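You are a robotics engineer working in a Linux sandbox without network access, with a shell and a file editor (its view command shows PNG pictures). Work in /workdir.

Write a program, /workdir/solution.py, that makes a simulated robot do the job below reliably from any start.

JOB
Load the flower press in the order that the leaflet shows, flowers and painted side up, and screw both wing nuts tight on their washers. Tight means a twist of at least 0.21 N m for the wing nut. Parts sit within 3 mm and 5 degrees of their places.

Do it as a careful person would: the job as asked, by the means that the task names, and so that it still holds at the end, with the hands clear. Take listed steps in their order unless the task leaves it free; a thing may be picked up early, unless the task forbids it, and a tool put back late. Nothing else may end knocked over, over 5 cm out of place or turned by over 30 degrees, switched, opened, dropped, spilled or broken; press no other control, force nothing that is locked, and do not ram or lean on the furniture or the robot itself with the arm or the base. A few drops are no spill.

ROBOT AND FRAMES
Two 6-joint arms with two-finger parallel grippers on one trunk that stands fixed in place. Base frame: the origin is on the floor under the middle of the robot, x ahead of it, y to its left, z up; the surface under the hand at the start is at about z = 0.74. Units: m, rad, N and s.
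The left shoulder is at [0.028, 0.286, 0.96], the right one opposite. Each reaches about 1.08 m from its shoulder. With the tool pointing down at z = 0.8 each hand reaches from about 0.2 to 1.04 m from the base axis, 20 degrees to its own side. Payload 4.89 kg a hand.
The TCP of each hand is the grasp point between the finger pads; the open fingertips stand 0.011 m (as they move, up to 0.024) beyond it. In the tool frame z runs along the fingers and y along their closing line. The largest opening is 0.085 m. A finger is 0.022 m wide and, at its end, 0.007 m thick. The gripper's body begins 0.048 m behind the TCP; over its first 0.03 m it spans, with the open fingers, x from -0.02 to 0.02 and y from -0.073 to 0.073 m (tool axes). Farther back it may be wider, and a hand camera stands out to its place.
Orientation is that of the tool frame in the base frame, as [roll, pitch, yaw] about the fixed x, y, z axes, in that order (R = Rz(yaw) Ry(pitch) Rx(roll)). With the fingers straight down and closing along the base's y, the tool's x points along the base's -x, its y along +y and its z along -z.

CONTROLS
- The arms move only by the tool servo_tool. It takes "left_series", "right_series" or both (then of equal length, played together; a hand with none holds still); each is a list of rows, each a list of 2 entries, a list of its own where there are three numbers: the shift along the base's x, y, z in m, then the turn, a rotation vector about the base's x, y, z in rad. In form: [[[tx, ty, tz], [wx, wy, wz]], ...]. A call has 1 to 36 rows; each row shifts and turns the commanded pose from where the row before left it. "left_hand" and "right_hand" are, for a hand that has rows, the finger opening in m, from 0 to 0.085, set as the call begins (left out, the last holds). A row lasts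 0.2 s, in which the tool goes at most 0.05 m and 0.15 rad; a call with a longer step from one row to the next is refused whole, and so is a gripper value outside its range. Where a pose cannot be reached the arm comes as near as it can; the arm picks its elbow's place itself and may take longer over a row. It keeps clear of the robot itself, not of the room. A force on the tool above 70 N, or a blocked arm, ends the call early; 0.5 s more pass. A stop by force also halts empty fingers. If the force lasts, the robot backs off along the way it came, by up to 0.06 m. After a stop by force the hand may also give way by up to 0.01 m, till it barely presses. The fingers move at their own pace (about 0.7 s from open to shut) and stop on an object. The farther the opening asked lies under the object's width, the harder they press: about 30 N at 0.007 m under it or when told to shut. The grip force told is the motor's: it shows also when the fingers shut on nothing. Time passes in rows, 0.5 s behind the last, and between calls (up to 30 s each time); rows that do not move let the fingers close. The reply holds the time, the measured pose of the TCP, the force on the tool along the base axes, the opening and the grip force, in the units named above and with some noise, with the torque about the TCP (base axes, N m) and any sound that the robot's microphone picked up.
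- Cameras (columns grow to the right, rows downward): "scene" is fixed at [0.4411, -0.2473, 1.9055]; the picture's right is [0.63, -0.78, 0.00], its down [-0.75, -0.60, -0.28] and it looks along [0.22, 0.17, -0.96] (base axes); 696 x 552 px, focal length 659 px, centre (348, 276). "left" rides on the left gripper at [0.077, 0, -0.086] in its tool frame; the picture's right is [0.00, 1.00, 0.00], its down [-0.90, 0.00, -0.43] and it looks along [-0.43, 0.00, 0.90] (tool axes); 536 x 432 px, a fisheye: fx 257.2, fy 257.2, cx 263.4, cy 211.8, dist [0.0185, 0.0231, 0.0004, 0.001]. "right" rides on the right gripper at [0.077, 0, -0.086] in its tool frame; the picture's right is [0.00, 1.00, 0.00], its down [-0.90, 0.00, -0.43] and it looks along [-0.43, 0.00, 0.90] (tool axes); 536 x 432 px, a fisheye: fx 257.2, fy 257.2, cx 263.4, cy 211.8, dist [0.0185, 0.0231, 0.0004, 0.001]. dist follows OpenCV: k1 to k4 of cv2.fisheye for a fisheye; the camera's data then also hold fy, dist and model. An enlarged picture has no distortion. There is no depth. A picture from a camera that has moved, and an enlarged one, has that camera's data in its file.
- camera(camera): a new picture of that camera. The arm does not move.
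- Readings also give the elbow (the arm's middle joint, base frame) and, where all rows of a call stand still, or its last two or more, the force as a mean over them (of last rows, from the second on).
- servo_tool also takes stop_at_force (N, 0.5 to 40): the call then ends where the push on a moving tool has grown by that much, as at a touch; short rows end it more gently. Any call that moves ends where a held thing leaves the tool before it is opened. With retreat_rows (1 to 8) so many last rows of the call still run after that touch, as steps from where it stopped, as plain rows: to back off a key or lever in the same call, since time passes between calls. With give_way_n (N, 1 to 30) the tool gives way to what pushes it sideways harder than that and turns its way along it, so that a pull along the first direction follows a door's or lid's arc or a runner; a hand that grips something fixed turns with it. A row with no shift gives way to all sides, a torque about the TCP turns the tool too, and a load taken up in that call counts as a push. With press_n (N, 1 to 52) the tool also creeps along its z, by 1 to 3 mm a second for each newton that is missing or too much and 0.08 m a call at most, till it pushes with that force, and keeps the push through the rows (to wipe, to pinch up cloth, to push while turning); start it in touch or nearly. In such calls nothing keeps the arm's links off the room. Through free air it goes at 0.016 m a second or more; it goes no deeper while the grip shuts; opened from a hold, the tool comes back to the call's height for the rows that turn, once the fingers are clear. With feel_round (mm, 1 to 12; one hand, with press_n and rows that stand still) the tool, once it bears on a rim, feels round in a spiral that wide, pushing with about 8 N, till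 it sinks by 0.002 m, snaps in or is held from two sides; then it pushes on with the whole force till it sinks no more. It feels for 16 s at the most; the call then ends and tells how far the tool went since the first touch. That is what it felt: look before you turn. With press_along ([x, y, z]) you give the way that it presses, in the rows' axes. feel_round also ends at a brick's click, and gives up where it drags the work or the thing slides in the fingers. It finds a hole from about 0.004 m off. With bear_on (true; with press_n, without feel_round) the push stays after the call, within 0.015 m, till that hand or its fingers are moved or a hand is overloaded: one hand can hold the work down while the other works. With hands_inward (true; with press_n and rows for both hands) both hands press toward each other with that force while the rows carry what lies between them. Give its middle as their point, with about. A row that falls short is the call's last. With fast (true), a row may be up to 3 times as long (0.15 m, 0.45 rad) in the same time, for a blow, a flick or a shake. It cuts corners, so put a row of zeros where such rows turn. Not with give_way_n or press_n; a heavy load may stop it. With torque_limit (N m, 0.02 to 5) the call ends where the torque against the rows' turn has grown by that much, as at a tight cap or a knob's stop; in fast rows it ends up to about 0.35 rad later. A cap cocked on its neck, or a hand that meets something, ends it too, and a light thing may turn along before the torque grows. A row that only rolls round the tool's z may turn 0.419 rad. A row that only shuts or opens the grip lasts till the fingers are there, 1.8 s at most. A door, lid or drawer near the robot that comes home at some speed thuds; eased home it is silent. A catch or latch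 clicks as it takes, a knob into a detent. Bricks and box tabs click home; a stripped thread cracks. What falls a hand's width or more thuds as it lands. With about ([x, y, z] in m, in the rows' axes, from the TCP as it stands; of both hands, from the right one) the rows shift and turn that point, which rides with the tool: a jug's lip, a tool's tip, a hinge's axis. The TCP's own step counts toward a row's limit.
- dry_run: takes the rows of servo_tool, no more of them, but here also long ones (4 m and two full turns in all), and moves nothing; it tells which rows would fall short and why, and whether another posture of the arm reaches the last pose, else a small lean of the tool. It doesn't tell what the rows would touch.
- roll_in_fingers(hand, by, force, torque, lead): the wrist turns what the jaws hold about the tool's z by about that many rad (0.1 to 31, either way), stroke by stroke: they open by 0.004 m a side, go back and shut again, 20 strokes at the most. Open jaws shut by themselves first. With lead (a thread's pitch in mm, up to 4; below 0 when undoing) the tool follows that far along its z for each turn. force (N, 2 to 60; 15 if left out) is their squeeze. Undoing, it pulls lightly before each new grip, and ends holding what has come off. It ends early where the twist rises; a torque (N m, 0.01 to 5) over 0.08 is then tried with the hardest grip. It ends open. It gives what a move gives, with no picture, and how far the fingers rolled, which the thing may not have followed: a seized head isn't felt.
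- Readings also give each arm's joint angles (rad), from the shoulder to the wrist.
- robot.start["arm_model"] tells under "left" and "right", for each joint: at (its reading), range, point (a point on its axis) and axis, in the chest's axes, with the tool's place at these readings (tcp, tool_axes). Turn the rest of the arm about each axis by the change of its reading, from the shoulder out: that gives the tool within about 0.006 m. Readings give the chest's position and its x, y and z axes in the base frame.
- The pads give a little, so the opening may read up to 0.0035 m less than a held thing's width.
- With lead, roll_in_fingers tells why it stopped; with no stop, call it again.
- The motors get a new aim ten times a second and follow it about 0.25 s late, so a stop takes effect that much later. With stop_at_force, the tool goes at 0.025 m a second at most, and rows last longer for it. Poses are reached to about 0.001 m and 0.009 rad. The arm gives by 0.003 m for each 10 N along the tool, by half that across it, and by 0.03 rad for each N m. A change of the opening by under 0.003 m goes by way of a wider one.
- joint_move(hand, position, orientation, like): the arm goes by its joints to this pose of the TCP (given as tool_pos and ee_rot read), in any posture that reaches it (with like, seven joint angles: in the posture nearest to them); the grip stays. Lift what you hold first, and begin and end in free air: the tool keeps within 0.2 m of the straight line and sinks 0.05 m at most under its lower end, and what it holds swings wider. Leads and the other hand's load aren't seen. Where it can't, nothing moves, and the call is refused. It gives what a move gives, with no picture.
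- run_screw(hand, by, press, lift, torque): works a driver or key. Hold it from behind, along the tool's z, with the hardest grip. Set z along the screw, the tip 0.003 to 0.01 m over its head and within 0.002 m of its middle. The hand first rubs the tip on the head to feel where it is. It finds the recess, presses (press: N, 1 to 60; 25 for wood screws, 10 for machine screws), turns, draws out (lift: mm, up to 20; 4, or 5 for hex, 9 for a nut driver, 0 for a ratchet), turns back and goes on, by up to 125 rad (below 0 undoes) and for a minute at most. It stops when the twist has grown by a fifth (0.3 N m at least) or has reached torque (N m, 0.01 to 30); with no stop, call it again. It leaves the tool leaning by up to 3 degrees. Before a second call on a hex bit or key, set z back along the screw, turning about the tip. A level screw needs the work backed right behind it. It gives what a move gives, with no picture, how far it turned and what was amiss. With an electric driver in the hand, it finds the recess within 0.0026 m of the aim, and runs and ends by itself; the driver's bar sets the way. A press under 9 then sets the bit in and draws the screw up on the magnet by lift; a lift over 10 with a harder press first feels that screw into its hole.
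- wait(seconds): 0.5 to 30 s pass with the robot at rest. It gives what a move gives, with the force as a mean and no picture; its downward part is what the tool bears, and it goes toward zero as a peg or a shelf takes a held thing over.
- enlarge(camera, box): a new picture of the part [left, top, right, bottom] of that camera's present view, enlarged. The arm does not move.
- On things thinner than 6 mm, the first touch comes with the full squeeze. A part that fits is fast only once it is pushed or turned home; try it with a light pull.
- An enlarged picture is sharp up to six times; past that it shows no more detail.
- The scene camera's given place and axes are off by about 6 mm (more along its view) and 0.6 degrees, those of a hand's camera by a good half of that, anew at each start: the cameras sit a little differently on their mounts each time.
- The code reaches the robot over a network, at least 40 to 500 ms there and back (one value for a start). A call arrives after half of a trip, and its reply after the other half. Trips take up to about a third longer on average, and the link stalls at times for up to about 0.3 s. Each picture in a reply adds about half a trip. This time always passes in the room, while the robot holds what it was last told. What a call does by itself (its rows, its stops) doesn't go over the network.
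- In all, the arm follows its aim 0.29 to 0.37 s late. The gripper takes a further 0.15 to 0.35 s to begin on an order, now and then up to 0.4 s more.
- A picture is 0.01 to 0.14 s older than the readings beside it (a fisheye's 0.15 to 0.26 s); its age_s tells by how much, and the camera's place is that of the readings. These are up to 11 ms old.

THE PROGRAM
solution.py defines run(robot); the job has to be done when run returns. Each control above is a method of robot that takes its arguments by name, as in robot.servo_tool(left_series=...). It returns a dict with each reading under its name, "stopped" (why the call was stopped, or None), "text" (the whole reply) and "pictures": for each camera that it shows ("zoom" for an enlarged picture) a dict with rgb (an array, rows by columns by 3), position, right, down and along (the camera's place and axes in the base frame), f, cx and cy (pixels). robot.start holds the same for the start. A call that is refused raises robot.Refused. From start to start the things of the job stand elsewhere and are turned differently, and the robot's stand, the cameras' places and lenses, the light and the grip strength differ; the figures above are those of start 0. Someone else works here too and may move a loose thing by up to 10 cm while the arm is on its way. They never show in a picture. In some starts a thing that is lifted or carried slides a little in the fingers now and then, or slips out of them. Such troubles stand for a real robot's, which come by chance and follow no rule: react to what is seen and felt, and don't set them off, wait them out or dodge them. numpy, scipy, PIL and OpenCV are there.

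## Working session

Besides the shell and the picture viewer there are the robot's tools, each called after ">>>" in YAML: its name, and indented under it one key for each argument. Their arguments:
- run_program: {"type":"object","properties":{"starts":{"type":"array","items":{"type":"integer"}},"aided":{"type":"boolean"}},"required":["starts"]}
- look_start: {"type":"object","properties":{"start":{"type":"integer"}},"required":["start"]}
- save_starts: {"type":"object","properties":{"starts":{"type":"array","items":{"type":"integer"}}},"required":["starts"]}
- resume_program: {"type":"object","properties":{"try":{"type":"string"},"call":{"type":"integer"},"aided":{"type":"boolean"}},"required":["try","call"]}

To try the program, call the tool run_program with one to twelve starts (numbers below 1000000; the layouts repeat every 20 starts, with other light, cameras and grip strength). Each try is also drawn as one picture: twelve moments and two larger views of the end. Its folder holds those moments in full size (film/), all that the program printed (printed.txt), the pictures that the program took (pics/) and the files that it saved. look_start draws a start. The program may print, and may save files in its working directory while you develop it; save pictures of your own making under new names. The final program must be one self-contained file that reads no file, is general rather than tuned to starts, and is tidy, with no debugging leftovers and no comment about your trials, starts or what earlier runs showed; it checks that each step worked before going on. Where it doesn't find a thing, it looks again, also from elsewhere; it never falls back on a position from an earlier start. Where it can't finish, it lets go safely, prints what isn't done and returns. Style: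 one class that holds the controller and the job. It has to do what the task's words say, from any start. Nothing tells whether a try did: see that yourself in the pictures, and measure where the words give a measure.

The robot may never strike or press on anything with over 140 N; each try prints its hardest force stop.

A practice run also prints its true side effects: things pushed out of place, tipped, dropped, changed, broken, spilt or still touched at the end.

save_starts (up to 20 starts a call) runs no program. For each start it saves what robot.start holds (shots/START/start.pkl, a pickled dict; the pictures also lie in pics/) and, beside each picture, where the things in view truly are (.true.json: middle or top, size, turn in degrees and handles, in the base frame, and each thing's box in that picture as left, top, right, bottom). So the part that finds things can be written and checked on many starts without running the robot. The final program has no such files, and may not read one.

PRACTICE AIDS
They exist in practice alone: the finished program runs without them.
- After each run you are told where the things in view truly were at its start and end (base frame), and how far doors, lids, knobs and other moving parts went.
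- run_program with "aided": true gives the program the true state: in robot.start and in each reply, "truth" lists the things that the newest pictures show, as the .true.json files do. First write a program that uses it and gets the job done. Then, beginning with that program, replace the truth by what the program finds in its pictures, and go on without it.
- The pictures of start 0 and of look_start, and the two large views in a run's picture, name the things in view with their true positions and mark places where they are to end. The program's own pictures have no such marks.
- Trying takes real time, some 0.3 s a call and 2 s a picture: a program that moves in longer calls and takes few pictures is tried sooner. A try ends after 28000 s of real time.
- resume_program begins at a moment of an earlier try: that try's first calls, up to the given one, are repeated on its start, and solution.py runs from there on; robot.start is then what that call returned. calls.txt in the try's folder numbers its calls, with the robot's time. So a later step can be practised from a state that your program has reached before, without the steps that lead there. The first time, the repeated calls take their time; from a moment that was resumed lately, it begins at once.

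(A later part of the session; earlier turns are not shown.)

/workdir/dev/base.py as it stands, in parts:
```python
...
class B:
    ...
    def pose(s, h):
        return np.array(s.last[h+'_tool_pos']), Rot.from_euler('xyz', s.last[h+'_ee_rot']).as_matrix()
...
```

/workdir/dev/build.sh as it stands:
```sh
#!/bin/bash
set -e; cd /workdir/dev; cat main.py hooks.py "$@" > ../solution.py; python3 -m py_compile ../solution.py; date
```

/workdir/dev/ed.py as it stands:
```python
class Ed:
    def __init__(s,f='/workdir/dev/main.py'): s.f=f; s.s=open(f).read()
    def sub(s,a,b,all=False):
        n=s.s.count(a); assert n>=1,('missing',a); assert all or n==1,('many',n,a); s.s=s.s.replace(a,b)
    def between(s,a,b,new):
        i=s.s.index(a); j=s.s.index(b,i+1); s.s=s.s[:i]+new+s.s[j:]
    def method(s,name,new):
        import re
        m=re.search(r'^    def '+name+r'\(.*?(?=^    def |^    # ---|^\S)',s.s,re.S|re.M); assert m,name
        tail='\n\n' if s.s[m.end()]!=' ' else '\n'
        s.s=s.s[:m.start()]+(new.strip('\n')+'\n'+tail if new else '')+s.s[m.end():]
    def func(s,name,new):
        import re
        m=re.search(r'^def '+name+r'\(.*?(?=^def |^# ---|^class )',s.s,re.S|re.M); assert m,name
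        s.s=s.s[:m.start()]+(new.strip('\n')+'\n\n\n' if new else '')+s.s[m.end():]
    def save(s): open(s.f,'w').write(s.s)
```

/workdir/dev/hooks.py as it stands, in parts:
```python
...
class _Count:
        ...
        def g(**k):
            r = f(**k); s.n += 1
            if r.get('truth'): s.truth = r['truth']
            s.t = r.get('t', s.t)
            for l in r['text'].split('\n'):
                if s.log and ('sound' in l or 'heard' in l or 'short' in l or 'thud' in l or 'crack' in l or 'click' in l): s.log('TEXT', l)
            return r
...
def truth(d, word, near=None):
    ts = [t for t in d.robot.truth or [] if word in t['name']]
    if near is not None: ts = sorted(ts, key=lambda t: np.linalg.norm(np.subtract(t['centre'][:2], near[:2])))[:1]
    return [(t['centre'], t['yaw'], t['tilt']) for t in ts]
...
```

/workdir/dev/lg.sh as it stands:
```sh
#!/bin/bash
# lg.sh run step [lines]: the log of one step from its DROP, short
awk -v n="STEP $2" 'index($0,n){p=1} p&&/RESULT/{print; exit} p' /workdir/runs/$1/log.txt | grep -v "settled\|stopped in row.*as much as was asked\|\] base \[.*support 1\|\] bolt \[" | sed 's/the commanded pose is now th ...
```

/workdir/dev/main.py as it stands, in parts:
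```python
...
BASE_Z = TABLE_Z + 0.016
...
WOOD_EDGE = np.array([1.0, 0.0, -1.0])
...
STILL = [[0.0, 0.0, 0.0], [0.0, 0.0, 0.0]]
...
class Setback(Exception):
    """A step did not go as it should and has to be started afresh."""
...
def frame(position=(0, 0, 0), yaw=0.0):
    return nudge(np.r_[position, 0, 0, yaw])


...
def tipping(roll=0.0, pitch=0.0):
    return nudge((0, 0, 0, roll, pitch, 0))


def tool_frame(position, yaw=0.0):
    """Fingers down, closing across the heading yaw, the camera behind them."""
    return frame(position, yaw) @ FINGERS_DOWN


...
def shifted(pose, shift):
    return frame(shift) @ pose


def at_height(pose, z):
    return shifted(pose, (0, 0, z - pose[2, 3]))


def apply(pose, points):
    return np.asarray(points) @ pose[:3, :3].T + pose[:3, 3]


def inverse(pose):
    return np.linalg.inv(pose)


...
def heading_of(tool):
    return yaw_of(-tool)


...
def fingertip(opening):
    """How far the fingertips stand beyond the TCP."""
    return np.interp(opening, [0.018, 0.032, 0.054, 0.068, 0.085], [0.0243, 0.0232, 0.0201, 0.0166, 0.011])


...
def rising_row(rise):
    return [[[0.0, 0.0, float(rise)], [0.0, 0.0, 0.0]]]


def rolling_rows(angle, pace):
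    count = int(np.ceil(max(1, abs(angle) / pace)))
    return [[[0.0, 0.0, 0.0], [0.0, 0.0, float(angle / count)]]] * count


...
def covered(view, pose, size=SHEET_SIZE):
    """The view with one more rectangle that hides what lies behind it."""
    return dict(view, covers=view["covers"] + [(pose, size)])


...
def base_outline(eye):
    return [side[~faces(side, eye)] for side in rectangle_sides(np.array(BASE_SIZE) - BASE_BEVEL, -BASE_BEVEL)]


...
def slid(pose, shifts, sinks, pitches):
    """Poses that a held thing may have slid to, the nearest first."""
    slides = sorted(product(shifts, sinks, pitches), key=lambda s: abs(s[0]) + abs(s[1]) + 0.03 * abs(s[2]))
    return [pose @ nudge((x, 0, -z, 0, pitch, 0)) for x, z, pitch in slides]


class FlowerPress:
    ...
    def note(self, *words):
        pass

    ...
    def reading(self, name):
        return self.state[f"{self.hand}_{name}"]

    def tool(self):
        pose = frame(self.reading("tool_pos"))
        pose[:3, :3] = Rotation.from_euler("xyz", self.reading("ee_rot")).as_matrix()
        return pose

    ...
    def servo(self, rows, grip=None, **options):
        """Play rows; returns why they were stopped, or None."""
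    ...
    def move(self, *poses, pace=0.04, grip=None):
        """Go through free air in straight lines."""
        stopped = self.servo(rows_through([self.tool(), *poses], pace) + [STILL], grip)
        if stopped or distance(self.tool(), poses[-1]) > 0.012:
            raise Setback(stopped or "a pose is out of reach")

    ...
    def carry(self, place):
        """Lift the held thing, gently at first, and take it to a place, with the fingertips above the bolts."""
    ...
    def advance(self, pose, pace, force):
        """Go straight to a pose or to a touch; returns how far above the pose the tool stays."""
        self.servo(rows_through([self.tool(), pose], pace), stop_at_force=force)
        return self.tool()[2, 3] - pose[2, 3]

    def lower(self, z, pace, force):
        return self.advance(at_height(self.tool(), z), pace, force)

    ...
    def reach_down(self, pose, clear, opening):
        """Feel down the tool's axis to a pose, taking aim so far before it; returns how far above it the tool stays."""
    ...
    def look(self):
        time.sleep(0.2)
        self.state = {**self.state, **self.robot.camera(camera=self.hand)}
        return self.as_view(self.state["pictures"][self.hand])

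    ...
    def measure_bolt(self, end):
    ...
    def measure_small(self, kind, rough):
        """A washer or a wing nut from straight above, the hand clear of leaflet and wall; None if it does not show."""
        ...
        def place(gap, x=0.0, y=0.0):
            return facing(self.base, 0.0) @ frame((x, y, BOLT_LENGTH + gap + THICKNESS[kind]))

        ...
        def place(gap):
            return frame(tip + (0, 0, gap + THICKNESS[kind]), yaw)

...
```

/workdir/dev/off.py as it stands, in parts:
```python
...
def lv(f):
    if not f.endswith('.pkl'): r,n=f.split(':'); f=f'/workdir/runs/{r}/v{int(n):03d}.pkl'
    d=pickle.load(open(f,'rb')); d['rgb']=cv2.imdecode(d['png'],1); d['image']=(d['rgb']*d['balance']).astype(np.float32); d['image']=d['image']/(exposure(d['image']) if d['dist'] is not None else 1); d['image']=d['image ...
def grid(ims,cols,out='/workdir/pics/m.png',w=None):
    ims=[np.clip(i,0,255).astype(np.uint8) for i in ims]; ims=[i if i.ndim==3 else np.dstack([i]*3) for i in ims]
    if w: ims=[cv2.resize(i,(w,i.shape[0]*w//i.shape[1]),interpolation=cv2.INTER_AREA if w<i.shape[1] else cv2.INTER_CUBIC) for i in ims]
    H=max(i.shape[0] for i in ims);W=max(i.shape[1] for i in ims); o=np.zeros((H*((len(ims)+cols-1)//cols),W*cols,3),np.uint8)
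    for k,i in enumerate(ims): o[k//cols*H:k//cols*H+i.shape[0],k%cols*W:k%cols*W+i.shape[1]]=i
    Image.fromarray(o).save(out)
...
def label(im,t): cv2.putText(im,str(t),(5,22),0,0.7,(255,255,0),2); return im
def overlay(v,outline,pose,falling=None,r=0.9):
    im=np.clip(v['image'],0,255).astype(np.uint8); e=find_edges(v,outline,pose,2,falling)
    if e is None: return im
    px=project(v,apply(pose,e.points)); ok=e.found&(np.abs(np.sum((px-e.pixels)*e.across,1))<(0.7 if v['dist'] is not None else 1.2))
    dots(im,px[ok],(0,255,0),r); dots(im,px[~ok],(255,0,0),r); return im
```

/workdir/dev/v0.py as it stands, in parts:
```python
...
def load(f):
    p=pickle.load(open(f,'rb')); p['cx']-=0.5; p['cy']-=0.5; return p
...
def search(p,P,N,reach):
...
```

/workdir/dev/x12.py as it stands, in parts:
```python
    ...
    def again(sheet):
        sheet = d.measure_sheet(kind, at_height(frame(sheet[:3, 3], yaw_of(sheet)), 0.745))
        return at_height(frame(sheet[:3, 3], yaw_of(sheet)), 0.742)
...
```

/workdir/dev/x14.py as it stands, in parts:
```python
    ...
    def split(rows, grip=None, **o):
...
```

```bash
cd /workdir/dev; cat off.py; grep -h "in: short\|pressed: short\|felt: short\|STEP" ../runs/03[01]_*/log.txt ../runs/027_*/log.txt | awk '/STEP/{k=($0~/washer/)?"W":(($0~/nut/)?"N":"S"); next} k!="S"{ if ($0~/in: short/) printf "\n%s %s", k, $6; else printf " > %s", $6}' | sort | awk '{printf "%s; ", $0}' | fold -w 200
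```

```text
import sys,pickle,json,glob; sys.path.insert(0,'/workdir/dev')
from main import *
from PIL import Image
np.set_printoptions(suppress=True,linewidth=200,precision=4,legacy='1.25')
class Fake:
    def __init__(s,st): s.start=st
_st={}
def start_job(i):
    st=pickle.load(open(f'/workdir/shots/{i}/start.pkl','rb')); j=FlowerPress(Fake(st)); j.note=lambda *w:print('   ',*w)
    return j,st
def lv(f):
    if not f.endswith('.pkl'): r,n=f.split(':'); f=f'/workdir/runs/{r}/v{int(n):03d}.pkl'
    d=pickle.load(open(f,'rb')); d['rgb']=cv2.imdecode(d['png'],1); d['image']=(d['rgb']*d['balance']).astype(np.float32); d['image']=d['image']/(exposure(d['image']) if d['dist'] is not None else 1); d['image']=d['image'].astype(np.float32); d['smooth']=cv2.GaussianBlur(d['image'],(0,0),0.7); d.setdefault('covers',[]); return d
def grid(ims,cols,out='/workdir/pics/m.png',w=None):
    ims=[np.clip(i,0,255).astype(np.uint8) for i in ims]; ims=[i if i.ndim==3 else np.dstack([i]*3) for i in ims]
    if w: ims=[cv2.resize(i,(w,i.shape[0]*w//i.shape[1]),interpolation=cv2.INTER_AREA if w<i.shape[1] else cv2.INTER_CUBIC) for i in ims]
    H=max(i.shape[0] for i in ims);W=max(i.shape[1] for i in ims); o=np.zeros((H*((len(ims)+cols-1)//cols),W*cols,3),np.uint8)
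    for k,i in enumerate(ims): o[k//cols*H:k//cols*H+i.shape[0],k%cols*W:k%cols*W+i.shape[1]]=i
    Image.fromarray(o).save(out)
def dots(im,uv,c=(255,0,0),r=0.8):
    for p in np.atleast_2d(uv):
        if np.abs(p).max()<5000: cv2.circle(im,tuple((p*16).astype(int).tolist()),int(r*16),c,-1,cv2.LINE_AA,4)
def label(im,t): cv2.putText(im,str(t),(5,22),0,0.7,(255,255,0),2); return im
def overlay(v,outline,pose,falling=None,r=0.9):
    im=np.clip(v['image'],0,255).astype(np.uint8); e=find_edges(v,outline,pose,2,falling)
    if e is None: return im
    px=project(v,apply(pose,e.points)); ok=e.found&(np.abs(np.sum((px-e.pixels)*e.across,1))<(0.7 if v['dist'] is not None else 1.2))
    dots(im,px[ok],(0,255,0),r); dots(im,px[~ok],(255,0,0),r); return im
; N -0.0; N -0.0001; N -0.0001; N -0.0001; N -0.0002; N -0.0003; N -0.0003; N -0.0003; N -0.0004; N -0.0004; N -0.0005; N -0.0007; N -0.0008; N 0.0001; N 0.0002; N 0.0003; N 0.0004; N 0.0004; N 0.0005
; N 0.0005; N 0.0005; N 0.0006; N 0.0007; N 0.0007; N 0.0007; N 0.001; N 0.0011; N 0.0015; N 0.0021; N 0.0026 > -0.0007; N 0.0037 > -0.0008; N 0.0038 > -0.0006; N 0.004 > 0.0039 > 0.0035; N 0.0057 > -
0.0012; N 0.0059 > -0.0009; N 0.0061 > -0.0006; N 0.0062 > -0.0013; N 0.0064 > -0.0004; N 0.0064 > -0.0006; N 0.0066 > -0.0005; N 0.0067 > -0.0002; N 0.0069 > 0.0002; N 0.0069 > 0.0067 > -0.001; N 0.0
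069 > 0.0068 > -0.0006; N 0.007 > -0.0003; N 0.0071 > 0.0024; N 0.0071 > 0.0071 > -0.0005; N 0.0072 > -0.0002; N 0.0072 > 0.0008; N 0.0073 > 0.0003; N 0.0074 > 0.0073 > -0.0003; N 0.0081 > 0.0005; N 0
.0084 > 0.0005; W -0.0; W -0.0001; W -0.0001; W -0.0001; W -0.0001; W -0.0002; W -0.0002; W -0.0002; W -0.0004; W -0.0006; W -0.0006; W -0.0007; W -0.0009; W -0.0009; W -0.0012; W 0.0001; W 0.0001; W 
0.0001; W 0.0002; W 0.0003; W 0.0003; W 0.0004; W 0.0004; W 0.0004; W 0.0004; W 0.0005; W 0.0005; W 0.0005; W 0.0005; W 0.0007; W 0.0007; W 0.001; W 0.0012; W 0.0054 > -0.0026; W 0.006 > -0.0003; W 0.
0061 > -0.0001; W 0.0062 > 0.0002; W 0.0063 > -0.0009; W 0.0064 > -0.0024; W 0.0065 > -0.0021; W 0.0068 > -0.0003; W 0.0068 > -0.0009; W 0.0068 > 0.0008; W 0.0068 > 0.0017; W 0.0069 > -0.0007; W 0.006
9 > 0.0069 > -0.0018; W 0.007 > -0.0013; W 0.007 > 0.0014; W 0.0072 > -0.0008; W 0.0072 > 0.0072 > -0.001; W 0.0073 > -0.0002; W 0.0073 > 0.0025; W 0.0074 > 0.0036 > -0.002; W 0.0075 > -0.0016; W 0.00
75 > 0.0074 > -0.0016; W 0.0076 > 0.0072 > -0.0019; W 0.0078 > 0.0079 > -0.0018; W 0.0083 > 0.0009; 
```

```bash
cd /workdir/dev; cat > t36.py <<'EOF'
from off import *
ims=[]
v=lv('031_start228:88'); 
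for h in (0.02454,0.0286):
    held=v['held'].copy(); held[2,3]=h
    ims.append(label(overlay(v,held_nut_outline,v['tool']@held,r=1.5),h))
print([t for t in (v['truth'] or [])][:1])
for r,n,p in (('031_start228',96,(0.7418,0.1274,-0.805)),('031_start220',113,(0.7777,-0.0579,0.6438)),('031_start220',116,(0.7778,-0.0578,0.6431)),('031_start220',115,(0.7774,-0.0573,0.6474))):
    v=lv(f'{r}:{n}'); pose=frame((p[0],p[1],BASE_Z),p[2]); v=covered(v,pose@frame((0,0,v['stack'])))
    ims.append(label(overlay(v,base_outline,pose,WOOD_EDGE),f'{r} {n}'))
    print(v['camera'][:3,3], heading_of(v['tool']))
grid(ims,3,w=640)
EOF
python3 t36.py
```

```text
[]
[0.6517 0.1423 0.9353] 0.7815926535897934
[0.7781 0.0145 0.9382] -0.9145926535897932
[0.7762 0.0145 0.9404] -0.9215926535897931
[ 0.7031 -0.0885  0.937 ] -0.9465926535897932
```

View /workdir/pics/m.png

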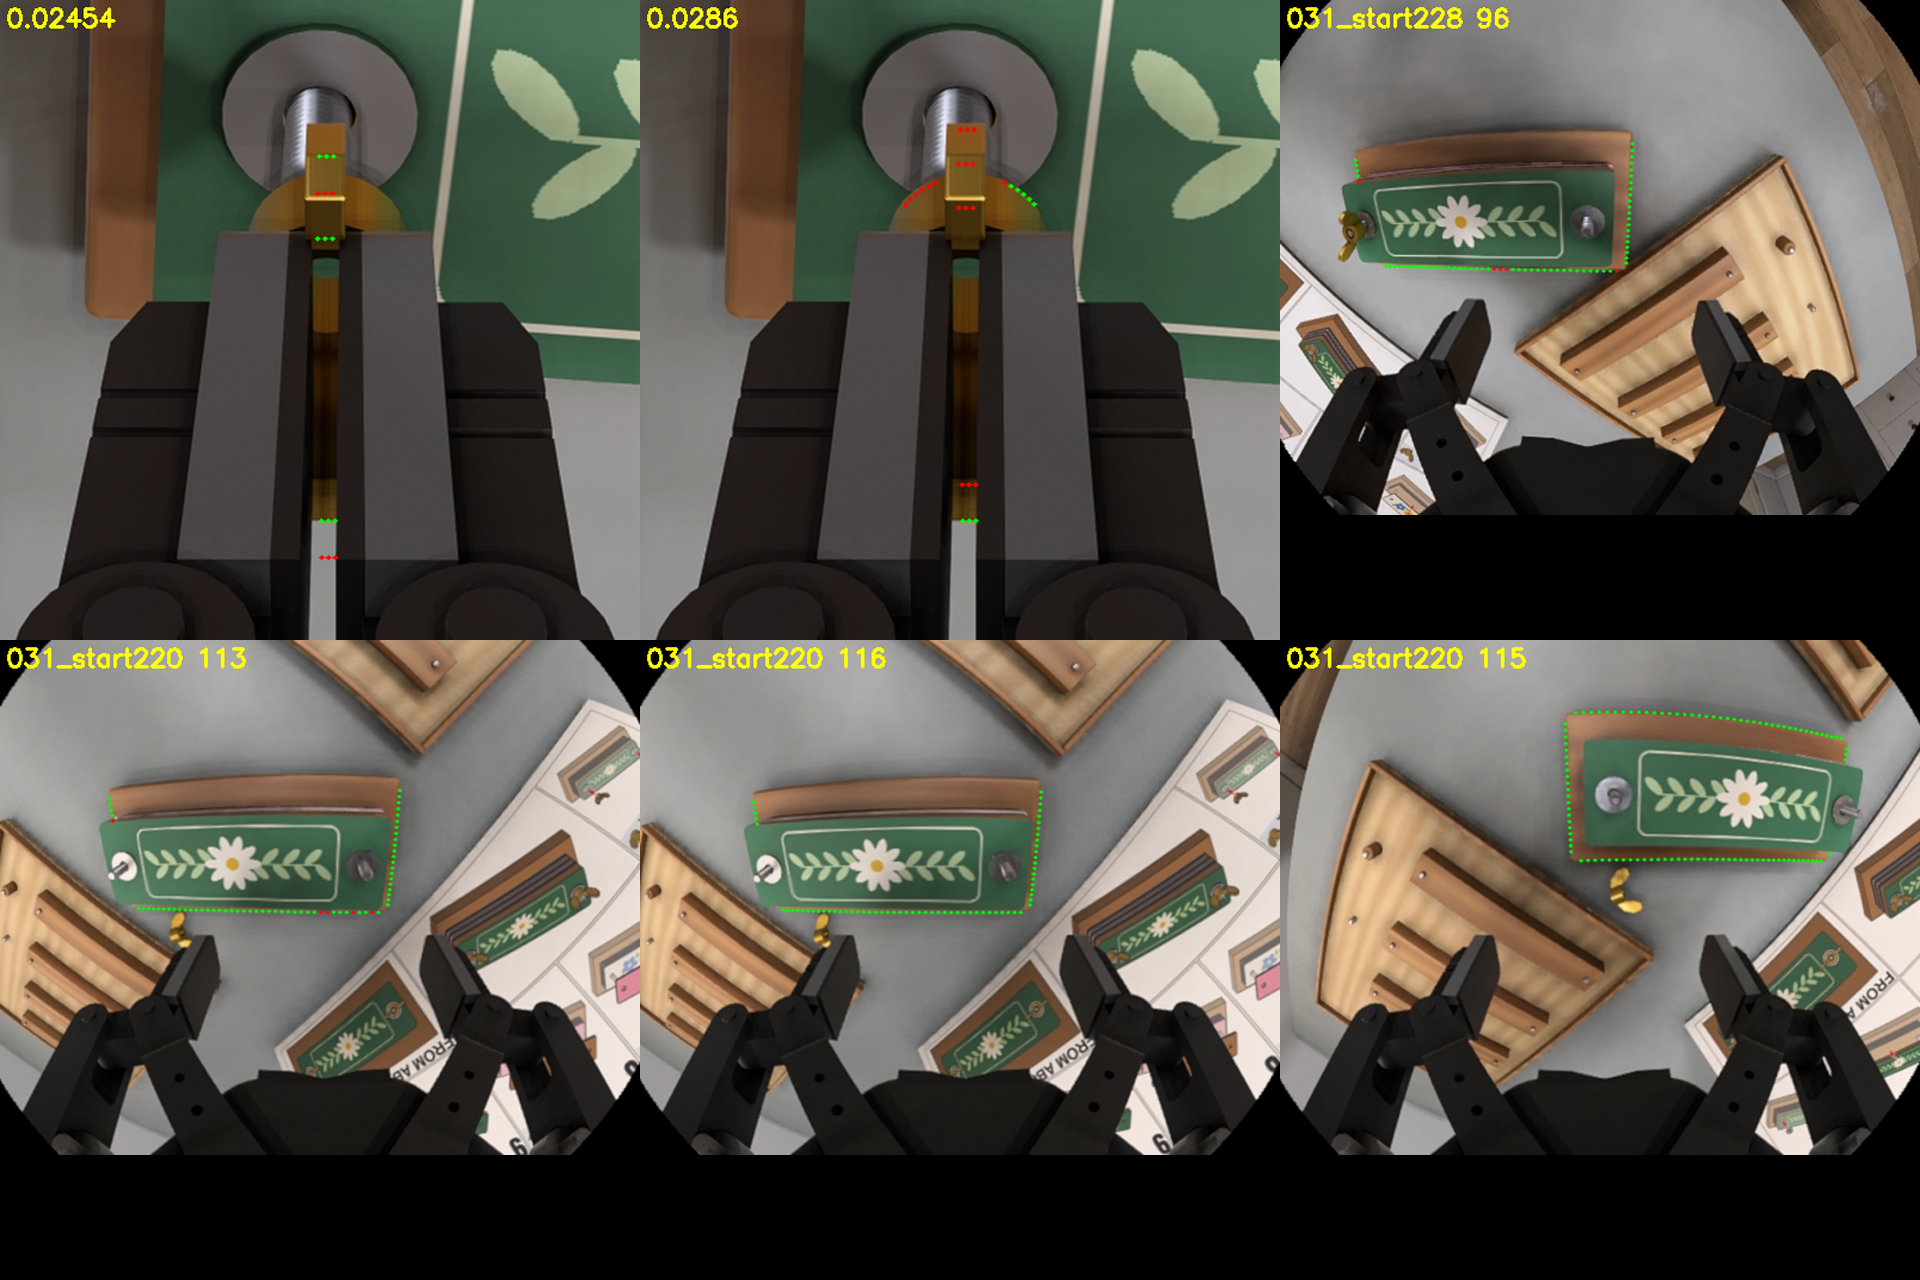

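```bash
cd /workdir; awk '/STEP tightening wing nut 2/{p=1} p' runs/031_start212/log.txt | grep "STEP\|stroke True\|\] base \[" | cut -c1-170; for s in 213 218 230; do grep -B7 -A3 SETBACK runs/031_start$s/log.txt | grep -v settled | cut -c1-170; echo; done
```

```text
[325 488s v105] STEP tightening wing nut 2
[327 490s v106] base [0.7471 0.0539 0.756 ] 0.6623 support 1.0 3
[366 591s v107] stroke True 0.001 [0.6926, 0.0099, 0.8199] 1.63 -1.65 0.0057 [-5.2, -1.2, 21.3] [-0.01, 0.15, 0.02]
[370 609s v107] stroke True 0.0005 [0.6921, 0.0107, 0.8194] 1.62 -1.65 0.0051 [-3.0, 4.3, 22.1] [0.12, 0.13, 0.03]
[374 627s v107] stroke True 0.0005 [0.6926, 0.0095, 0.8194] 1.6 -1.08 0.0074 [-0.1, -0.4, 3.5] [-0.01, 0.03, 0.09]
[378 638s v107] stroke True 0.0005 [0.6924, 0.01, 0.8194] -0.87 -1.15 0.0087 [0.5, -0.8, 1.7] [-0.01, 0.01, 0.12]
[379 640s v107] STEP tightening wing nut 1
[382 643s v108] base [0.7473 0.0536 0.756 ] 0.6578 support 0.99 3
[416 742s v109] stroke True 0.0013 [0.8036, 0.0959, 0.8202] 1.63 -1.64 0.0055 [-3.7, 0.6, 21.5] [-0.02, 0.08, 0.04]
[420 760s v109] stroke True 0.001 [0.8035, 0.096, 0.8199] 1.62 -1.65 0.0059 [-3.8, 0.8, 23.0] [-0.03, 0.1, 0.0]
[424 777s v109] stroke True 0.0004 [0.8029, 0.0954, 0.8193] 1.63 -1.65 0.0056 [-2.6, -0.1, 22.8] [0.02, 0.11, 0.06]
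[429 794s v109] stroke True 0.0005 [0.8019, 0.0953, 0.8194] 1.62 0.54 0.0075 [-0.1, -0.8, 4.8] [-0.02, 0.02, 0.11]
[434 807s v109] stroke True 0.0003 [0.8021, 0.0964, 0.8192] 0.75 0.48 0.0084 [0.6, 1.2, 4.0] [0.01, 0.04, 0.14]
[435 809s v109] STEP checking wing nut 2
[438 813s v110] base [0.7464 0.0542 0.756 ] 0.6577 support 1.0 3
[445 833s v111] stroke True 0.0004 [0.6919, 0.011, 0.8193] -0.89 -1.34 0.0073 [-0.8, 2.9, 3.0] [0.13, -0.12, 0.37]
[449 846s v111] stroke True 0.0006 [0.6929, 0.011, 0.8195] -1.14 -1.53 0.0067 [0.6, 1.8, 2.3] [0.14, -0.11, 0.33]
[269 455s v85] bolt [ 0.6318 -0.0272  0.8005] [-0.2  -0.11 -0.  ] support 1.0
[271 457s v86] wing nut [([0.715, -0.065, 0.753], 0.0, 1.23)]
[272 457s v87] small wing nut [ 0.7145 -0.0643  0.7483] 0.909 support 0.92
[276 469s v87] take depth -0.0017 along 0 lean 0.0
[277 471s v87] grip 0.0029 26.6 [0.4, 0.0, -0.8] [ 0.37  0.   25.98]
[278 473s v87] stopped: stopped in row 10 (right hand): the held thing left the tool; the commanded pose is now th [0.6488, -0.0338, 0.8443]
[278 473s v87] SETBACK the part has slipped out of the fingers
[282 480s v88] base [ 0.5715 -0.0622  0.756 ] 0.5269 support 1.0 3
[283 480s v89] small wing nut [ 0.6318 -0.0271  0.7874] 0.618 support 0.28
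[285 484s v90] wing nut [([0.715, -0.065, 0.753], 0.0, 1.37), ([0.6, 0.112, 0.753], 0.0, 0.62)]

[263 460s v85] base [0.5686 0.0179 0.756 ] 1.5113 support 1.0 3
[264 460s v86] bolt [0.5726 0.0876 0.8005] [-0.23 -0.2  -0.  ] support 1.0
[266 463s v87] wing nut [([0.46, -0.055, 0.753], 0.0, 1.55)]
[267 463s v88] small wing nut [ 0.4599 -0.0547  0.7485] 0.181 support 0.98
[271 473s v88] take depth -0.0015 along 0 lean 0.0
[272 474s v88] grip 0.0 32.2 [-0.1, 0.5, -1.2] [ 0.69  0.   25.74]
[272 474s v88] SETBACK the part has slipped out of the fingers
[276 480s v89] base [0.5686 0.0179 0.756 ] 1.5125 support 1.0 3
[277 480s v90] small wing nut [0.5729 0.0874 0.7885] -0.105 support 0.26
[279 484s v91] wing nut [([0.387, -0.006, 0.753], 0.0, 1.53), ([0.427, 0.036, 0.753], 0.0, 1.39), ([0.565, 0.015, 0.793], 0.0, 0.83), ([0.495, -0.307, 0.753], 0.0, 0.57)]

[217 344s v62] washer [([0.488, 0.132, 0.753], 0.0, 0.94)]
[218 344s v63] small washer [0.4887 0.1319 0.7632] -0.0 support 1.0
[220 347s v64] base [ 0.5734 -0.0509  0.756 ] -1.527 support 1.0 3
[221 347s v65] bolt [ 0.5766 -0.1205  0.8005] [ 0.15  0.32 -0.  ] support 1.0
[223 350s v66] washer [([0.489, 0.131, 0.753], 0.0, 1.07)]
[224 350s v67] small washer [0.4885 0.1317 0.7626] 0.0 support 1.0
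[226 355s v67] take depth -0.0074 along 0.0 lean 0.0
[226 355s v67] SETBACK the fingers cannot get round the washer
[230 360s v68] base [ 0.5735 -0.0509  0.756 ] -1.5263 support 1.0 3
[231 360s v69] small washer [ 0.5757 -0.1203  0.793 ] -1.526 support 0.38
[234 368s v70] washer [([0.574, -0.051, 0.787], 0.0, 0.48), ([0.637, -0.45, 0.753], 0.0, 0.44), ([0.568, -0.16, 0.753], 0.0, 0.4)]
```

```bash
cd /workdir; grep -n -A22 "STEP washer 1" runs/031_start230/log.txt | cut -c1-200 | tail -17;  awk '/STEP washer 1/{p=1} p' runs/031_start230/log.txt | grep -v settled | sed -n 14,30p | cut -c1-170; for s in 212 213 214 215 216 217 218 219 227 230; do echo $s $(awk '/STEP tightening wing nut 2/{p=1} p' runs/031_start$s/log.txt | grep "stroke True\|STEP" | awk '/STEP/{printf "| "; next} {t=$10-$11; if (t<3.0) printf "%.2f(%s) ", t, $18}'); done
```

```text
156-[221 347s v65] bolt [ 0.5766 -0.1205  0.8005] [ 0.15  0.32 -0.  ] support 1.0
157-[223 350s v66] washer [([0.489, 0.131, 0.753], 0.0, 1.07)]
158-[224 350s v67] small washer [0.4885 0.1317 0.7626] 0.0 support 1.0
159-[226 355s v67] take depth -0.0074 along 0.0 lean 0.0
160-[226 355s v67] SETBACK the fingers cannot get round the washer
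161-[230 360s v68] base [ 0.5735 -0.0509  0.756 ] -1.5263 support 1.0 3
162-[231 360s v69] small washer [ 0.5757 -0.1203  0.793 ] -1.526 support 0.38
163-[234 368s v70] washer [([0.574, -0.051, 0.787], 0.0, 0.48), ([0.637, -0.45, 0.753], 0.0, 0.44), ([0.568, -0.16, 0.753], 0.0, 0.4)]
164-[237 373s v71] washer [([0.487, 0.126, 0.753], 0.0, 1.16), ([0.552, 0.098, 0.753], 0.0, 0.4)]
165-[239 376s v72] washer [([0.489, 0.132, 0.753], 0.0, 0.8)]
166-[240 376s v73] small washer [0.4885 0.1318 0.7623] -0.0 support 0.99
167-[242 379s v74] base [ 0.5734 -0.0511  0.756 ] -1.5268 support 1.0 3
168-[243 379s v75] bolt [ 0.5764 -0.1206  0.8005] [-0.07  0.45 -0.  ] support 1.0
169-[245 382s v76] washer [([0.489, 0.132, 0.753], 0.0, 1.06)]
170-[246 382s v77] small washer [0.4885 0.1319 0.7627] -0.0 support 0.99
171-[250 389s v77] settled 2 [-0.3  0.   0.1 -5.6 -2.   1.6]
172-[251 391s v77] take depth 0.0081 along 0.0 lean 0.0
[234 368s v70] washer [([0.574, -0.051, 0.787], 0.0, 0.48), ([0.637, -0.45, 0.753], 0.0, 0.44), ([0.568, -0.16, 0.753], 0.0, 0.4)]
[237 373s v71] washer [([0.487, 0.126, 0.753], 0.0, 1.16), ([0.552, 0.098, 0.753], 0.0, 0.4)]
[239 376s v72] washer [([0.489, 0.132, 0.753], 0.0, 0.8)]
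[240 376s v73] small washer [0.4885 0.1318 0.7623] -0.0 support 0.99
[242 379s v74] base [ 0.5734 -0.0511  0.756 ] -1.5268 support 1.0 3
[243 379s v75] bolt [ 0.5764 -0.1206  0.8005] [-0.07  0.45 -0.  ] support 1.0
[245 382s v76] washer [([0.489, 0.132, 0.753], 0.0, 1.06)]
[246 382s v77] small washer [0.4885 0.1319 0.7627] -0.0 support 0.99
[251 391s v77] take depth 0.0081 along 0.0 lean 0.0
[252 392s v77] grip 0.0177 24.1 [0.1, -1.3, 0.2] [ 0.99  0.   15.48]
[255 396s v79] held [ 0.99  0.   15.99] [-9.  2.  4.] support 0.88
[255 396s v79] board [-0.3  0.7 -0. ] support 0.85
[258 400s v79] in: short -0.0002
[263 406s v80] base [ 0.5735 -0.0508  0.756 ] -1.5268 support 1.0 3
[264 406s v81] small washer [ 0.5769 -0.1199  0.7871] -1.527 support 1.0
[264 406s v81] STEP washer 2
[266 409s v82] washer [([0.491, 0.136, 0.753], 0.0, 0.52), ([0.644, 0.4, 0.753], 0.0, 0.42)]
212 | 2.68(0.09]) 0.28(0.12]) | 1.08(0.11]) 0.27(0.14]) | 0.45(0.37]) 0.39(0.33])
213 | 1.92(0.19]) 0.17(-0.04]) | 1.51(0.09]) 0.27(0.19]) | 0.16(-0.03])
214 | 1.64(0.12]) 0.29(0.2]) | 1.84(0.17]) 0.30(0.16]) | 0.16(0.04])
215 | 0.43(0.17]) | 0.25(0.16]) | 0.28(0.18])
216 | 0.70(0.07]) 0.23(0.13]) | 2.15(0.14]) 0.22(0.15]) | 0.24(0.17])
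217 | 0.67(0.12]) 0.23(0.23]) | 0.51(-0.04]) 0.27(0.19]) | 0.14(0.07])
218 | 0.53(-0.06]) 0.28(0.15]) | 0.48(-0.05]) 0.27(0.14]) | 0.34(0.2])
219 | 1.05(0.12]) 0.23(0.17]) | 2.54(0.13]) 0.26(0.17]) | 0.24(0.14])
227 | 2.65(0.15]) 0.21(0.15]) | 0.64(0.14]) 0.27(0.14]) | 0.33(0.21])
230 | 0.46(0.02]) 0.28(0.15]) | 0.16(-0.07]) | 0.24(-0.03])
```

```bash
cd /workdir; cat > dev/t37.py <<'EOF'
import re,glob,collections
ev=collections.defaultdict(list)
for f in sorted(glob.glob('runs/0[123][0-9]_start*/log.txt')):
    run=int(f[5:8])
    if run<16 or run in(17,18,19,23,24,25,26,28,29): continue
    kind=None; g=None; depth=None
    for l in open(f):
        if 'STEP' in l: kind='W' if 'washer' in l else 'N' if 'nut' in l else 'S'; g=None
        m=re.search(r'take depth (\S+)',l)
        if m: depth=float(m[1])
        m=re.search(r'\] grip (\S+) (\S+) \[.*\] \[\s*(\S+)\s+(\S+)\s+(\S+)\s*\]',l)
        if m: g=(float(m[5]),float(m[1]),float(m[2])) if float(m[1])>0.002 and float(m[2])>5 else None; continue
        if 'DROP' in l or 'fallen' in l: g=None
        if g:
            m=re.search(r'\] held \[\s*(\S+)\s+(\S+)\s+(\S+)\s*\].*support (\S+)',l)
            if m: ev[kind].append((round(float(m[3])-g[0],1),float(m[4]),f[5:17],depth)); g=None
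            elif 'left the tool' in l or 'slipped' in l: ev[kind].append((99,g[2],f[5:17],depth)); g=None
for k,v in ev.items():
    print(k,len(v),'slides',sorted(x[0] for x in v if 1.5<abs(x[0])<99)); print('  out',[(x[2],x[3],x[1]) for x in v if x[0]==99])
EOF
python3 dev/t37.py
```

```text
S 510 slides [-5.3, -2.8, -2.5, -2.2, 1.7, 2.1, 2.2, 2.7, 2.8, 2.8, 3.1, 3.4, 3.4, 3.5, 3.9, 4.0, 4.1, 4.3, 4.3, 4.5, 4.7, 4.7, 4.7, 4.9, 4.9, 5.0, 5.0, 5.0, 5.1, 5.3, 5.3, 5.3, 5.5, 5.7, 5.7, 6.2, 6.4, 6.7]
  out [('016_start22/', None, 6.1), ('016_start22/', None, 7.7), ('016_start22/', None, 11.1), ('016_start22/', None, 11.4), ('016_start22/', None, 11.2), ('016_start22/', None, 8.3), ('022_start80/', None, 27.3)]
W 94 slides [-2.2, 1.7, 1.8, 2.6]
  out []
N 86 slides [-1.6, 2.0, 2.0, 4.6, 5.9]
  out [('020_start50/', None, 32.1), ('030_start128', -0.001, 16.8), ('031_start213', -0.0017, 26.6), ('031_start220', -0.0037, 27.8), ('031_start220', -0.0037, 18.8)]
```

```bash
cd /workdir/dev; cat x12.py; ./lg.sh 030_start121 "washer 1" 22; ls ../runs/030_start121/ck_*
cat > e16.py <<'EOF'
from ed import Ed
e = Ed()
e.sub('''        view = covered(view, pose @ frame((0, 0, self.stack)))
''', '''        if any(len(side) == 0 for side in base_outline(apply(inverse(pose), view["camera"][:3, 3]))):
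            sides = min(sides, 2)
        view = covered(view, pose @ frame((0, 0, self.stack)))
''')
e.sub("starts = slid(before, (0,), (0, -0.0015, 0.0015, 0.003, 0.0045, 0.006), (0,))", "starts = slid(before, (0,), (0, 0.0015, 0.003, 0.0045, 0.006), (0,))")
e.sub('''            pose = pose @ frame((0, -(inverse(before) @ pose)[1, 3], 0))
''', '''            pose = before @ frame((0, 0, min((inverse(before) @ pose)[2, 3], 0.0005)))
''')
e.sub("        if self.advance(above, 0.005, 4) < 0.003:\n", "        if self.advance(above, 0.005, 4) < 0.003 or not self.state[\"stopped\"]:\n")
e.sub("self.servo([STILL] * 3 + rolling_rows(first, 0.08)", "self.servo([STILL] * 7 + rolling_rows(first, 0.08)")
e.sub('''    def grip(self, opening):
''', '''    def load(self):
        """The weight that hangs on the tool, as a mean at rest."""
        self.servo([STILL] * 4)
        return -self.reading("wrist_force")[2]

    def grip(self, opening):
''')
e.between('''            down = place(-0.0075) @ inverse(self.held)''', '''    def board_stays''', '''            down, own_weight = place(-0.0075) @ inverse(self.held), self.load()
            short = self.lower(down[2, 3], 0.003, 2.5)
            self.note("in: short", round(short, 4))
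            for beyond, rows, feel in ((0.0025, [STILL] * 6, {}), (0.0047, [STILL], {"feel_round": 2.5})):
                if short > beyond:
                    self.servo(rows, press_n=4, press_along=[0, 0, -1], **feel)
                    short = self.tool()[2, 3] - down[2, 3]
                    self.note("felt: short" if feel else "pressed: short", round(short, 4), np.round((self.tool() - down)[:2, 3] * 1000, 1), self.reading("wrist_force"))
            if short < 0.0047 and np.linalg.norm((self.tool() - down)[:2, 3]) < 0.0035 or self.holds_on(own_weight):
                return
            self.carry(place(0.009))
            tip = self.measure_bolt(end)
        raise Setback(f"the {kind} does not go onto the bolt")

    def holds_on(self, own_weight):
        """Lift the held thing a little; if it takes the press along, it is on its bolt and is set down again."""
        low = self.tool()
        self.move(shifted(low, (0, 0, 0.005)), pace=0.003)
        caught = self.load() > own_weight + 0.8
        self.note("pull", round(own_weight, 2), self.reading("wrist_force"), caught)
        if caught:
            self.lower(low[2, 3], 0.003, 4)
        return caught

''')
e.sub("rise, opening = 0.0015 + 0.005 * slant, 0.008 + 0.007 * slant", "rise, opening = 0.0005 + 0.005 * slant, 0.008 + 0.007 * slant")
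e.save()
EOF
python3 e16.py
```

```text
import glob as _g
def _ck(run, call):
    return run, max(int(n) for n in (f.split('ck_')[1][:-4] for f in _g.glob(f'/workdir/runs/{run}/ck_*.pkl')) if n.isdigit() and int(n) <= call)
RESUME = {74: _ck('022_start74', 107)}
def script(d):
    d.hand = 'left'
    kind, sheet = 'pink blotter', frame((0.6387, -0.0168, 0.7635), -0.1)
    def st(tag): d.note('X', tag, 'tip', round((apply(d.tool(), (0, 0, fingertip(d.reading('width'))))[2] - 0.74) * 1000, 1), 'w', d.reading('width'), d.reading('grasp_force'), d.reading('wrist_force'))
    def again(sheet):
        sheet = d.measure_sheet(kind, at_height(frame(sheet[:3, 3], yaw_of(sheet)), 0.745))
        return at_height(frame(sheet[:3, 3], yaw_of(sheet)), 0.742)
    for pitch, w in ((0, 0.0532), (0, 0.0522), (0, 0.051), (-0.25, 0.0522), (-0.25, 0.049), (-0.5, 0.0522), (-0.5, 0.049), (0.5, 0.049), (0.8, 0.0522), (0.8, 0.049)):
        sheet = again(sheet)
        corner = np.sign(pitch) * 0.011
        grasp = sheet @ frame((0, 0, -0.006)) @ tipping(0, pitch) @ tool_frame((-corner, 0, fingertip(0.058)))
        d.travel(at_height(grasp, 0.86), 0.058)
        d.advance(shifted(grasp, (0, 0, 0.014)), 0.005, 4); d.settle(shifted(grasp, (0, 0, 0.014)), 0.0008, 0.04)
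        d.advance(grasp, 0.003, 3); st(f'p{pitch} w{w} touch')
        d.grip(w); d.servo([STILL] * 2); st('shut')
        z = d.tool()[2, 3]
        d.servo(rising_row(0.004) * 4 + [STILL] * 2); d.look(); st(f'{truth(d, kind, sheet[:3, 3])} lifted')
        d.lower(z + 0.001, 0.003, 3); d.grip(0.066); d.move(at_height(d.tool(), 0.86))
    for name, at, press in (('side', (0.099, 0, 0), 2), ('top', (0.0, 0, 0), 2)):
        sheet = again(sheet)
        start = tool_frame(apply(sheet, at) + (0, 0, fingertip(0) - 0.005), yaw_of(sheet))
        d.reach_down(start, 0.012, 0.0); st(name + ' touch')
        d.servo(rows_through([np.eye(4), frame(-0.025 * sheet[:3, 0])], 0.004), press_n=press); st('slid')
        new = again(sheet); d.note('X', 'moved', (inverse(sheet) @ new)[:2, 3], 'lifted')
[226 v70] DROP 8 12 [0.6161, -0.1838, 0.8306]
[227 v70] SETBACK the part has slipped out of the fingers
[232 v72] small washer [ 0.6879 -0.1144  0.7109] -0.313 support 0.51
[234 v73] washer [([0.62, -0.18, 0.92), ([0.543, -0.257, 0.5), ([0.621, -0.093, 0.787], 0.0, 0.47), ([0.734, -0.29, 0.44)]
[236 v74] washer [([0.62, -0.18, 0.77)]
[237 v75] small washer [ 0.6199 -0.1797  0.7419] 0.0 support 1.0
[242 v78] washer [([0.62, -0.18, 0.83)]
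[243 v79] small washer [ 0.6198 -0.1798  0.7416] 0.0 support 1.0
[247 v79] take depth 0.0014 along 0.0 lean 0.0
[254 v79] tipped: short 0.0033
[255 v79] grip 0.0113 0.3 [-1.4, 0.3, 4.1] [ 8.73  0.   24.72]
[255 v79] SETBACK the part has slipped out of the fingers
[260 v81] small washer [ 0.6882 -0.1155  0.7581] -0.313 support 0.31
[262 v82] washer [([0.621, -0.181, 0.91), ([0.542, -0.258, 0.48), ([0.621, -0.093, 0.787], 0.0, 0.47)]
[264 v83] washer [([0.621, -0.18, 0.77)]
[265 v84] small washer [ 0.6208 -0.1802  0.7419] 0.0 support 1.0
[270 v87] washer [([0.621, -0.18, 0.83)]
[271 v88] small washer [ 0.6207 -0.1804  0.7416] 0.0 support 1.0
[274 v88] take depth 0.0012 along 0.0 lean 0.0
[280 v88] tipped: short 0.0033
[281 v88] grip 0.0131 0.5 [0.3, 1.0, 2.8] [ 8.05  0.   24.57]
[281 v88] SETBACK the part has slipped out of the fingers
../runs/030_start121/ck_0.pkl
../runs/030_start121/ck_113.pkl
../runs/030_start121/ck_146.pkl
../runs/030_start121/ck_165.pkl
../runs/030_start121/ck_17.pkl
../runs/030_start121/ck_191.pkl
../runs/030_start121/ck_209.pkl
../runs/030_start121/ck_34.pkl
../runs/030_start121/ck_346.pkl
../runs/030_start121/ck_486.pkl
../runs/030_start121/ck_52.pkl
../runs/030_start121/ck_559.pkl
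../runs/030_start121/ck_72.pkl
../runs/030_start121/ck_93.pkl
../runs/030_start121/ck_end.pkl
```

```bash
cd /workdir/dev; cat > x15.py <<'EOF'
import glob as _g
def _ck(run, call):
    return run, max(int(n) for n in (f.split('ck_')[1][:-4] for f in _g.glob(f'/workdir/runs/{run}/ck_*.pkl')) if n.isdigit() and int(n) <= call)
RESUME = {121: _ck('030_start121', 243)}
def script(d):
    d.hand = 'right'
    at = frame((0.6198, -0.1798, 0.7416))
    def st(tag): d.note('X', tag, 'corner', np.round(((d.tool() @ inverse(tips))[:3, 3] - at[:3, 3]) * 1000, 1), 'w', d.reading('width'), d.reading('grasp_force'), d.reading('wrist_force'))
    for pitch, inset, opening, w, rise in VARIANTS:
        new = d.measure_small('washer', at)
        if new is None: d.note('X lost'); break
        at = at_height(new, 0.7416)
        tips = tipping(pitch=pitch) @ tool_frame((-np.sign(pitch) * (0.011 - inset), 0, fingertip(opening)))
        d.reach_down(at @ frame((0, 0, -0.005)) @ tips, 0.012, opening); st(f'p{pitch} in{inset} o{opening} w{w} r{rise} touch')
        if rise: d.servo(rising_row(rise) + [STILL] * 2); st('risen')
        d.grip(w); d.servo([STILL] * 2); st('shut')
        z = d.tool()[2, 3]
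        d.servo(rising_row(0.004) * 3 + [STILL] * 2); d.look(); st(f'{truth(d, "washer", at[:3, 3])} lifted')
        d.lower(z + 0.001, 0.003, 3); d.grip(0.03); d.move(at_height(d.tool(), 0.86))
VARIANTS = [(0, 0, 0.022, 0.0168, 0), (0, 0, 0.022, 0.0168, 0.0013), (0, 0, 0.022, 0.014, 0.001), (-0.1, 0.004, 0.022, 0.016, 0), (-0.2, 0.002, 0.022, 0.016, 0),
            (-0.35, 0.0, 0.022, 0.016, 0), (-0.35, -0.001, 0.022, 0.014, 0), (-0.6, 0.0, 0.022, 0.016, 0), (-0.6, 0.001, 0.022, 0.014, 0), (-0.8, 0.0, 0.022, 0.016, 0), (0.5, 0.0, 0.022, 0.016, 0), (0, 0, 0.022, 0.012, -0.003)]
EOF
./build.sh x15.py
```

```text
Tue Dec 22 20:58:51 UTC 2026
```

>>> resume_program:
  try: "030_start121"
  call: 243
  aided: true

```text
start 121: the program ran to its end; ended at 696 s after 170 calls; force stops 0; side effects: none; picture: runs/032_start121/film.png
truly, at the start (base frame, m): flower press base middle [0.622, -0.094, 0.77], turned 161.0 degrees; corrugated spacer middle [0.655, 0.136, 0.764], turned 20.0 degrees; flower blotter middle [0.628, 0.209, 0.763], turned 20.0 degrees; pink blotter middle [0.661, -0.268, 0.763], turned -15.0 degrees; corrugated spacer middle [0.641, -0.344, 0.764], turned -15.0 degrees; flower blotter middle [0.601, -0.494, 0.763], turned -15.0 degrees; pink blotter middle [0.575, 0.356, 0.763], turned 20.0 degrees; corrugated spacer middle [0.602, 0.283, 0.764], turned 20.0 degrees; press top board middle [0.621, -0.419, 0.766], turned -15.0 degrees; washer middle [0.539, 0.112, 0.762], turned -70.0 degrees; washer middle [0.543, -0.254, 0.762], turned -105.0 degrees; wing nut middle [0.484, 0.238, 0.757], turned 89.0 degrees; wing nut middle [0.481, -0.444, 0.757], turned 147.0 degrees; spacer tray middle [0.61, -0.376, 0.753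], turned -105.0 degrees; blotter tray middle [0.594, 0.239, 0.753], turned -70.0 degrees; flower press leaflet middle [0.909, -0.164, 0.873], turned -84.0 degrees
truly, at the end (base frame, m): flower press base middle [0.622, -0.093, 0.77], turned 162.0 degrees; corrugated spacer middle [0.623, -0.093, 0.767], turned -18.0 degrees; flower blotter middle [0.622, -0.094, 0.762], turned -18.0 degrees; pink blotter middle [0.622, -0.094, 0.771], turned -18.0 degrees; corrugated spacer middle [0.622, -0.093, 0.774], turned -18.0 degrees; flower blotter middle [0.623, -0.093, 0.77], turned -18.0 degrees; pink blotter middle [0.622, -0.094, 0.764], turned -18.0 degrees; corrugated spacer middle [0.623, -0.093, 0.759], turned -18.0 degrees; press top board middle [0.622, -0.092, 0.781], turned -18.0 degrees; washer middle [0.539, 0.112, 0.762], turned -70.0 degrees; washer middle [0.624, -0.186, 0.741], turned -89.0 degrees; wing nut middle [0.484, 0.238, 0.757], turned 89.0 degrees; wing nut middle [0.481, -0.447, 0.757], turned 147.0 degrees; spacer tray middle [0.609, -0.379, 0.753], turned -105.0 degrees; flower press leaflet middle [0.909, -0.164, 0.873], turned -84.0 degrees; blotter tray middle [0.594, 0.239, 0.753], turned -70.0 degrees
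```

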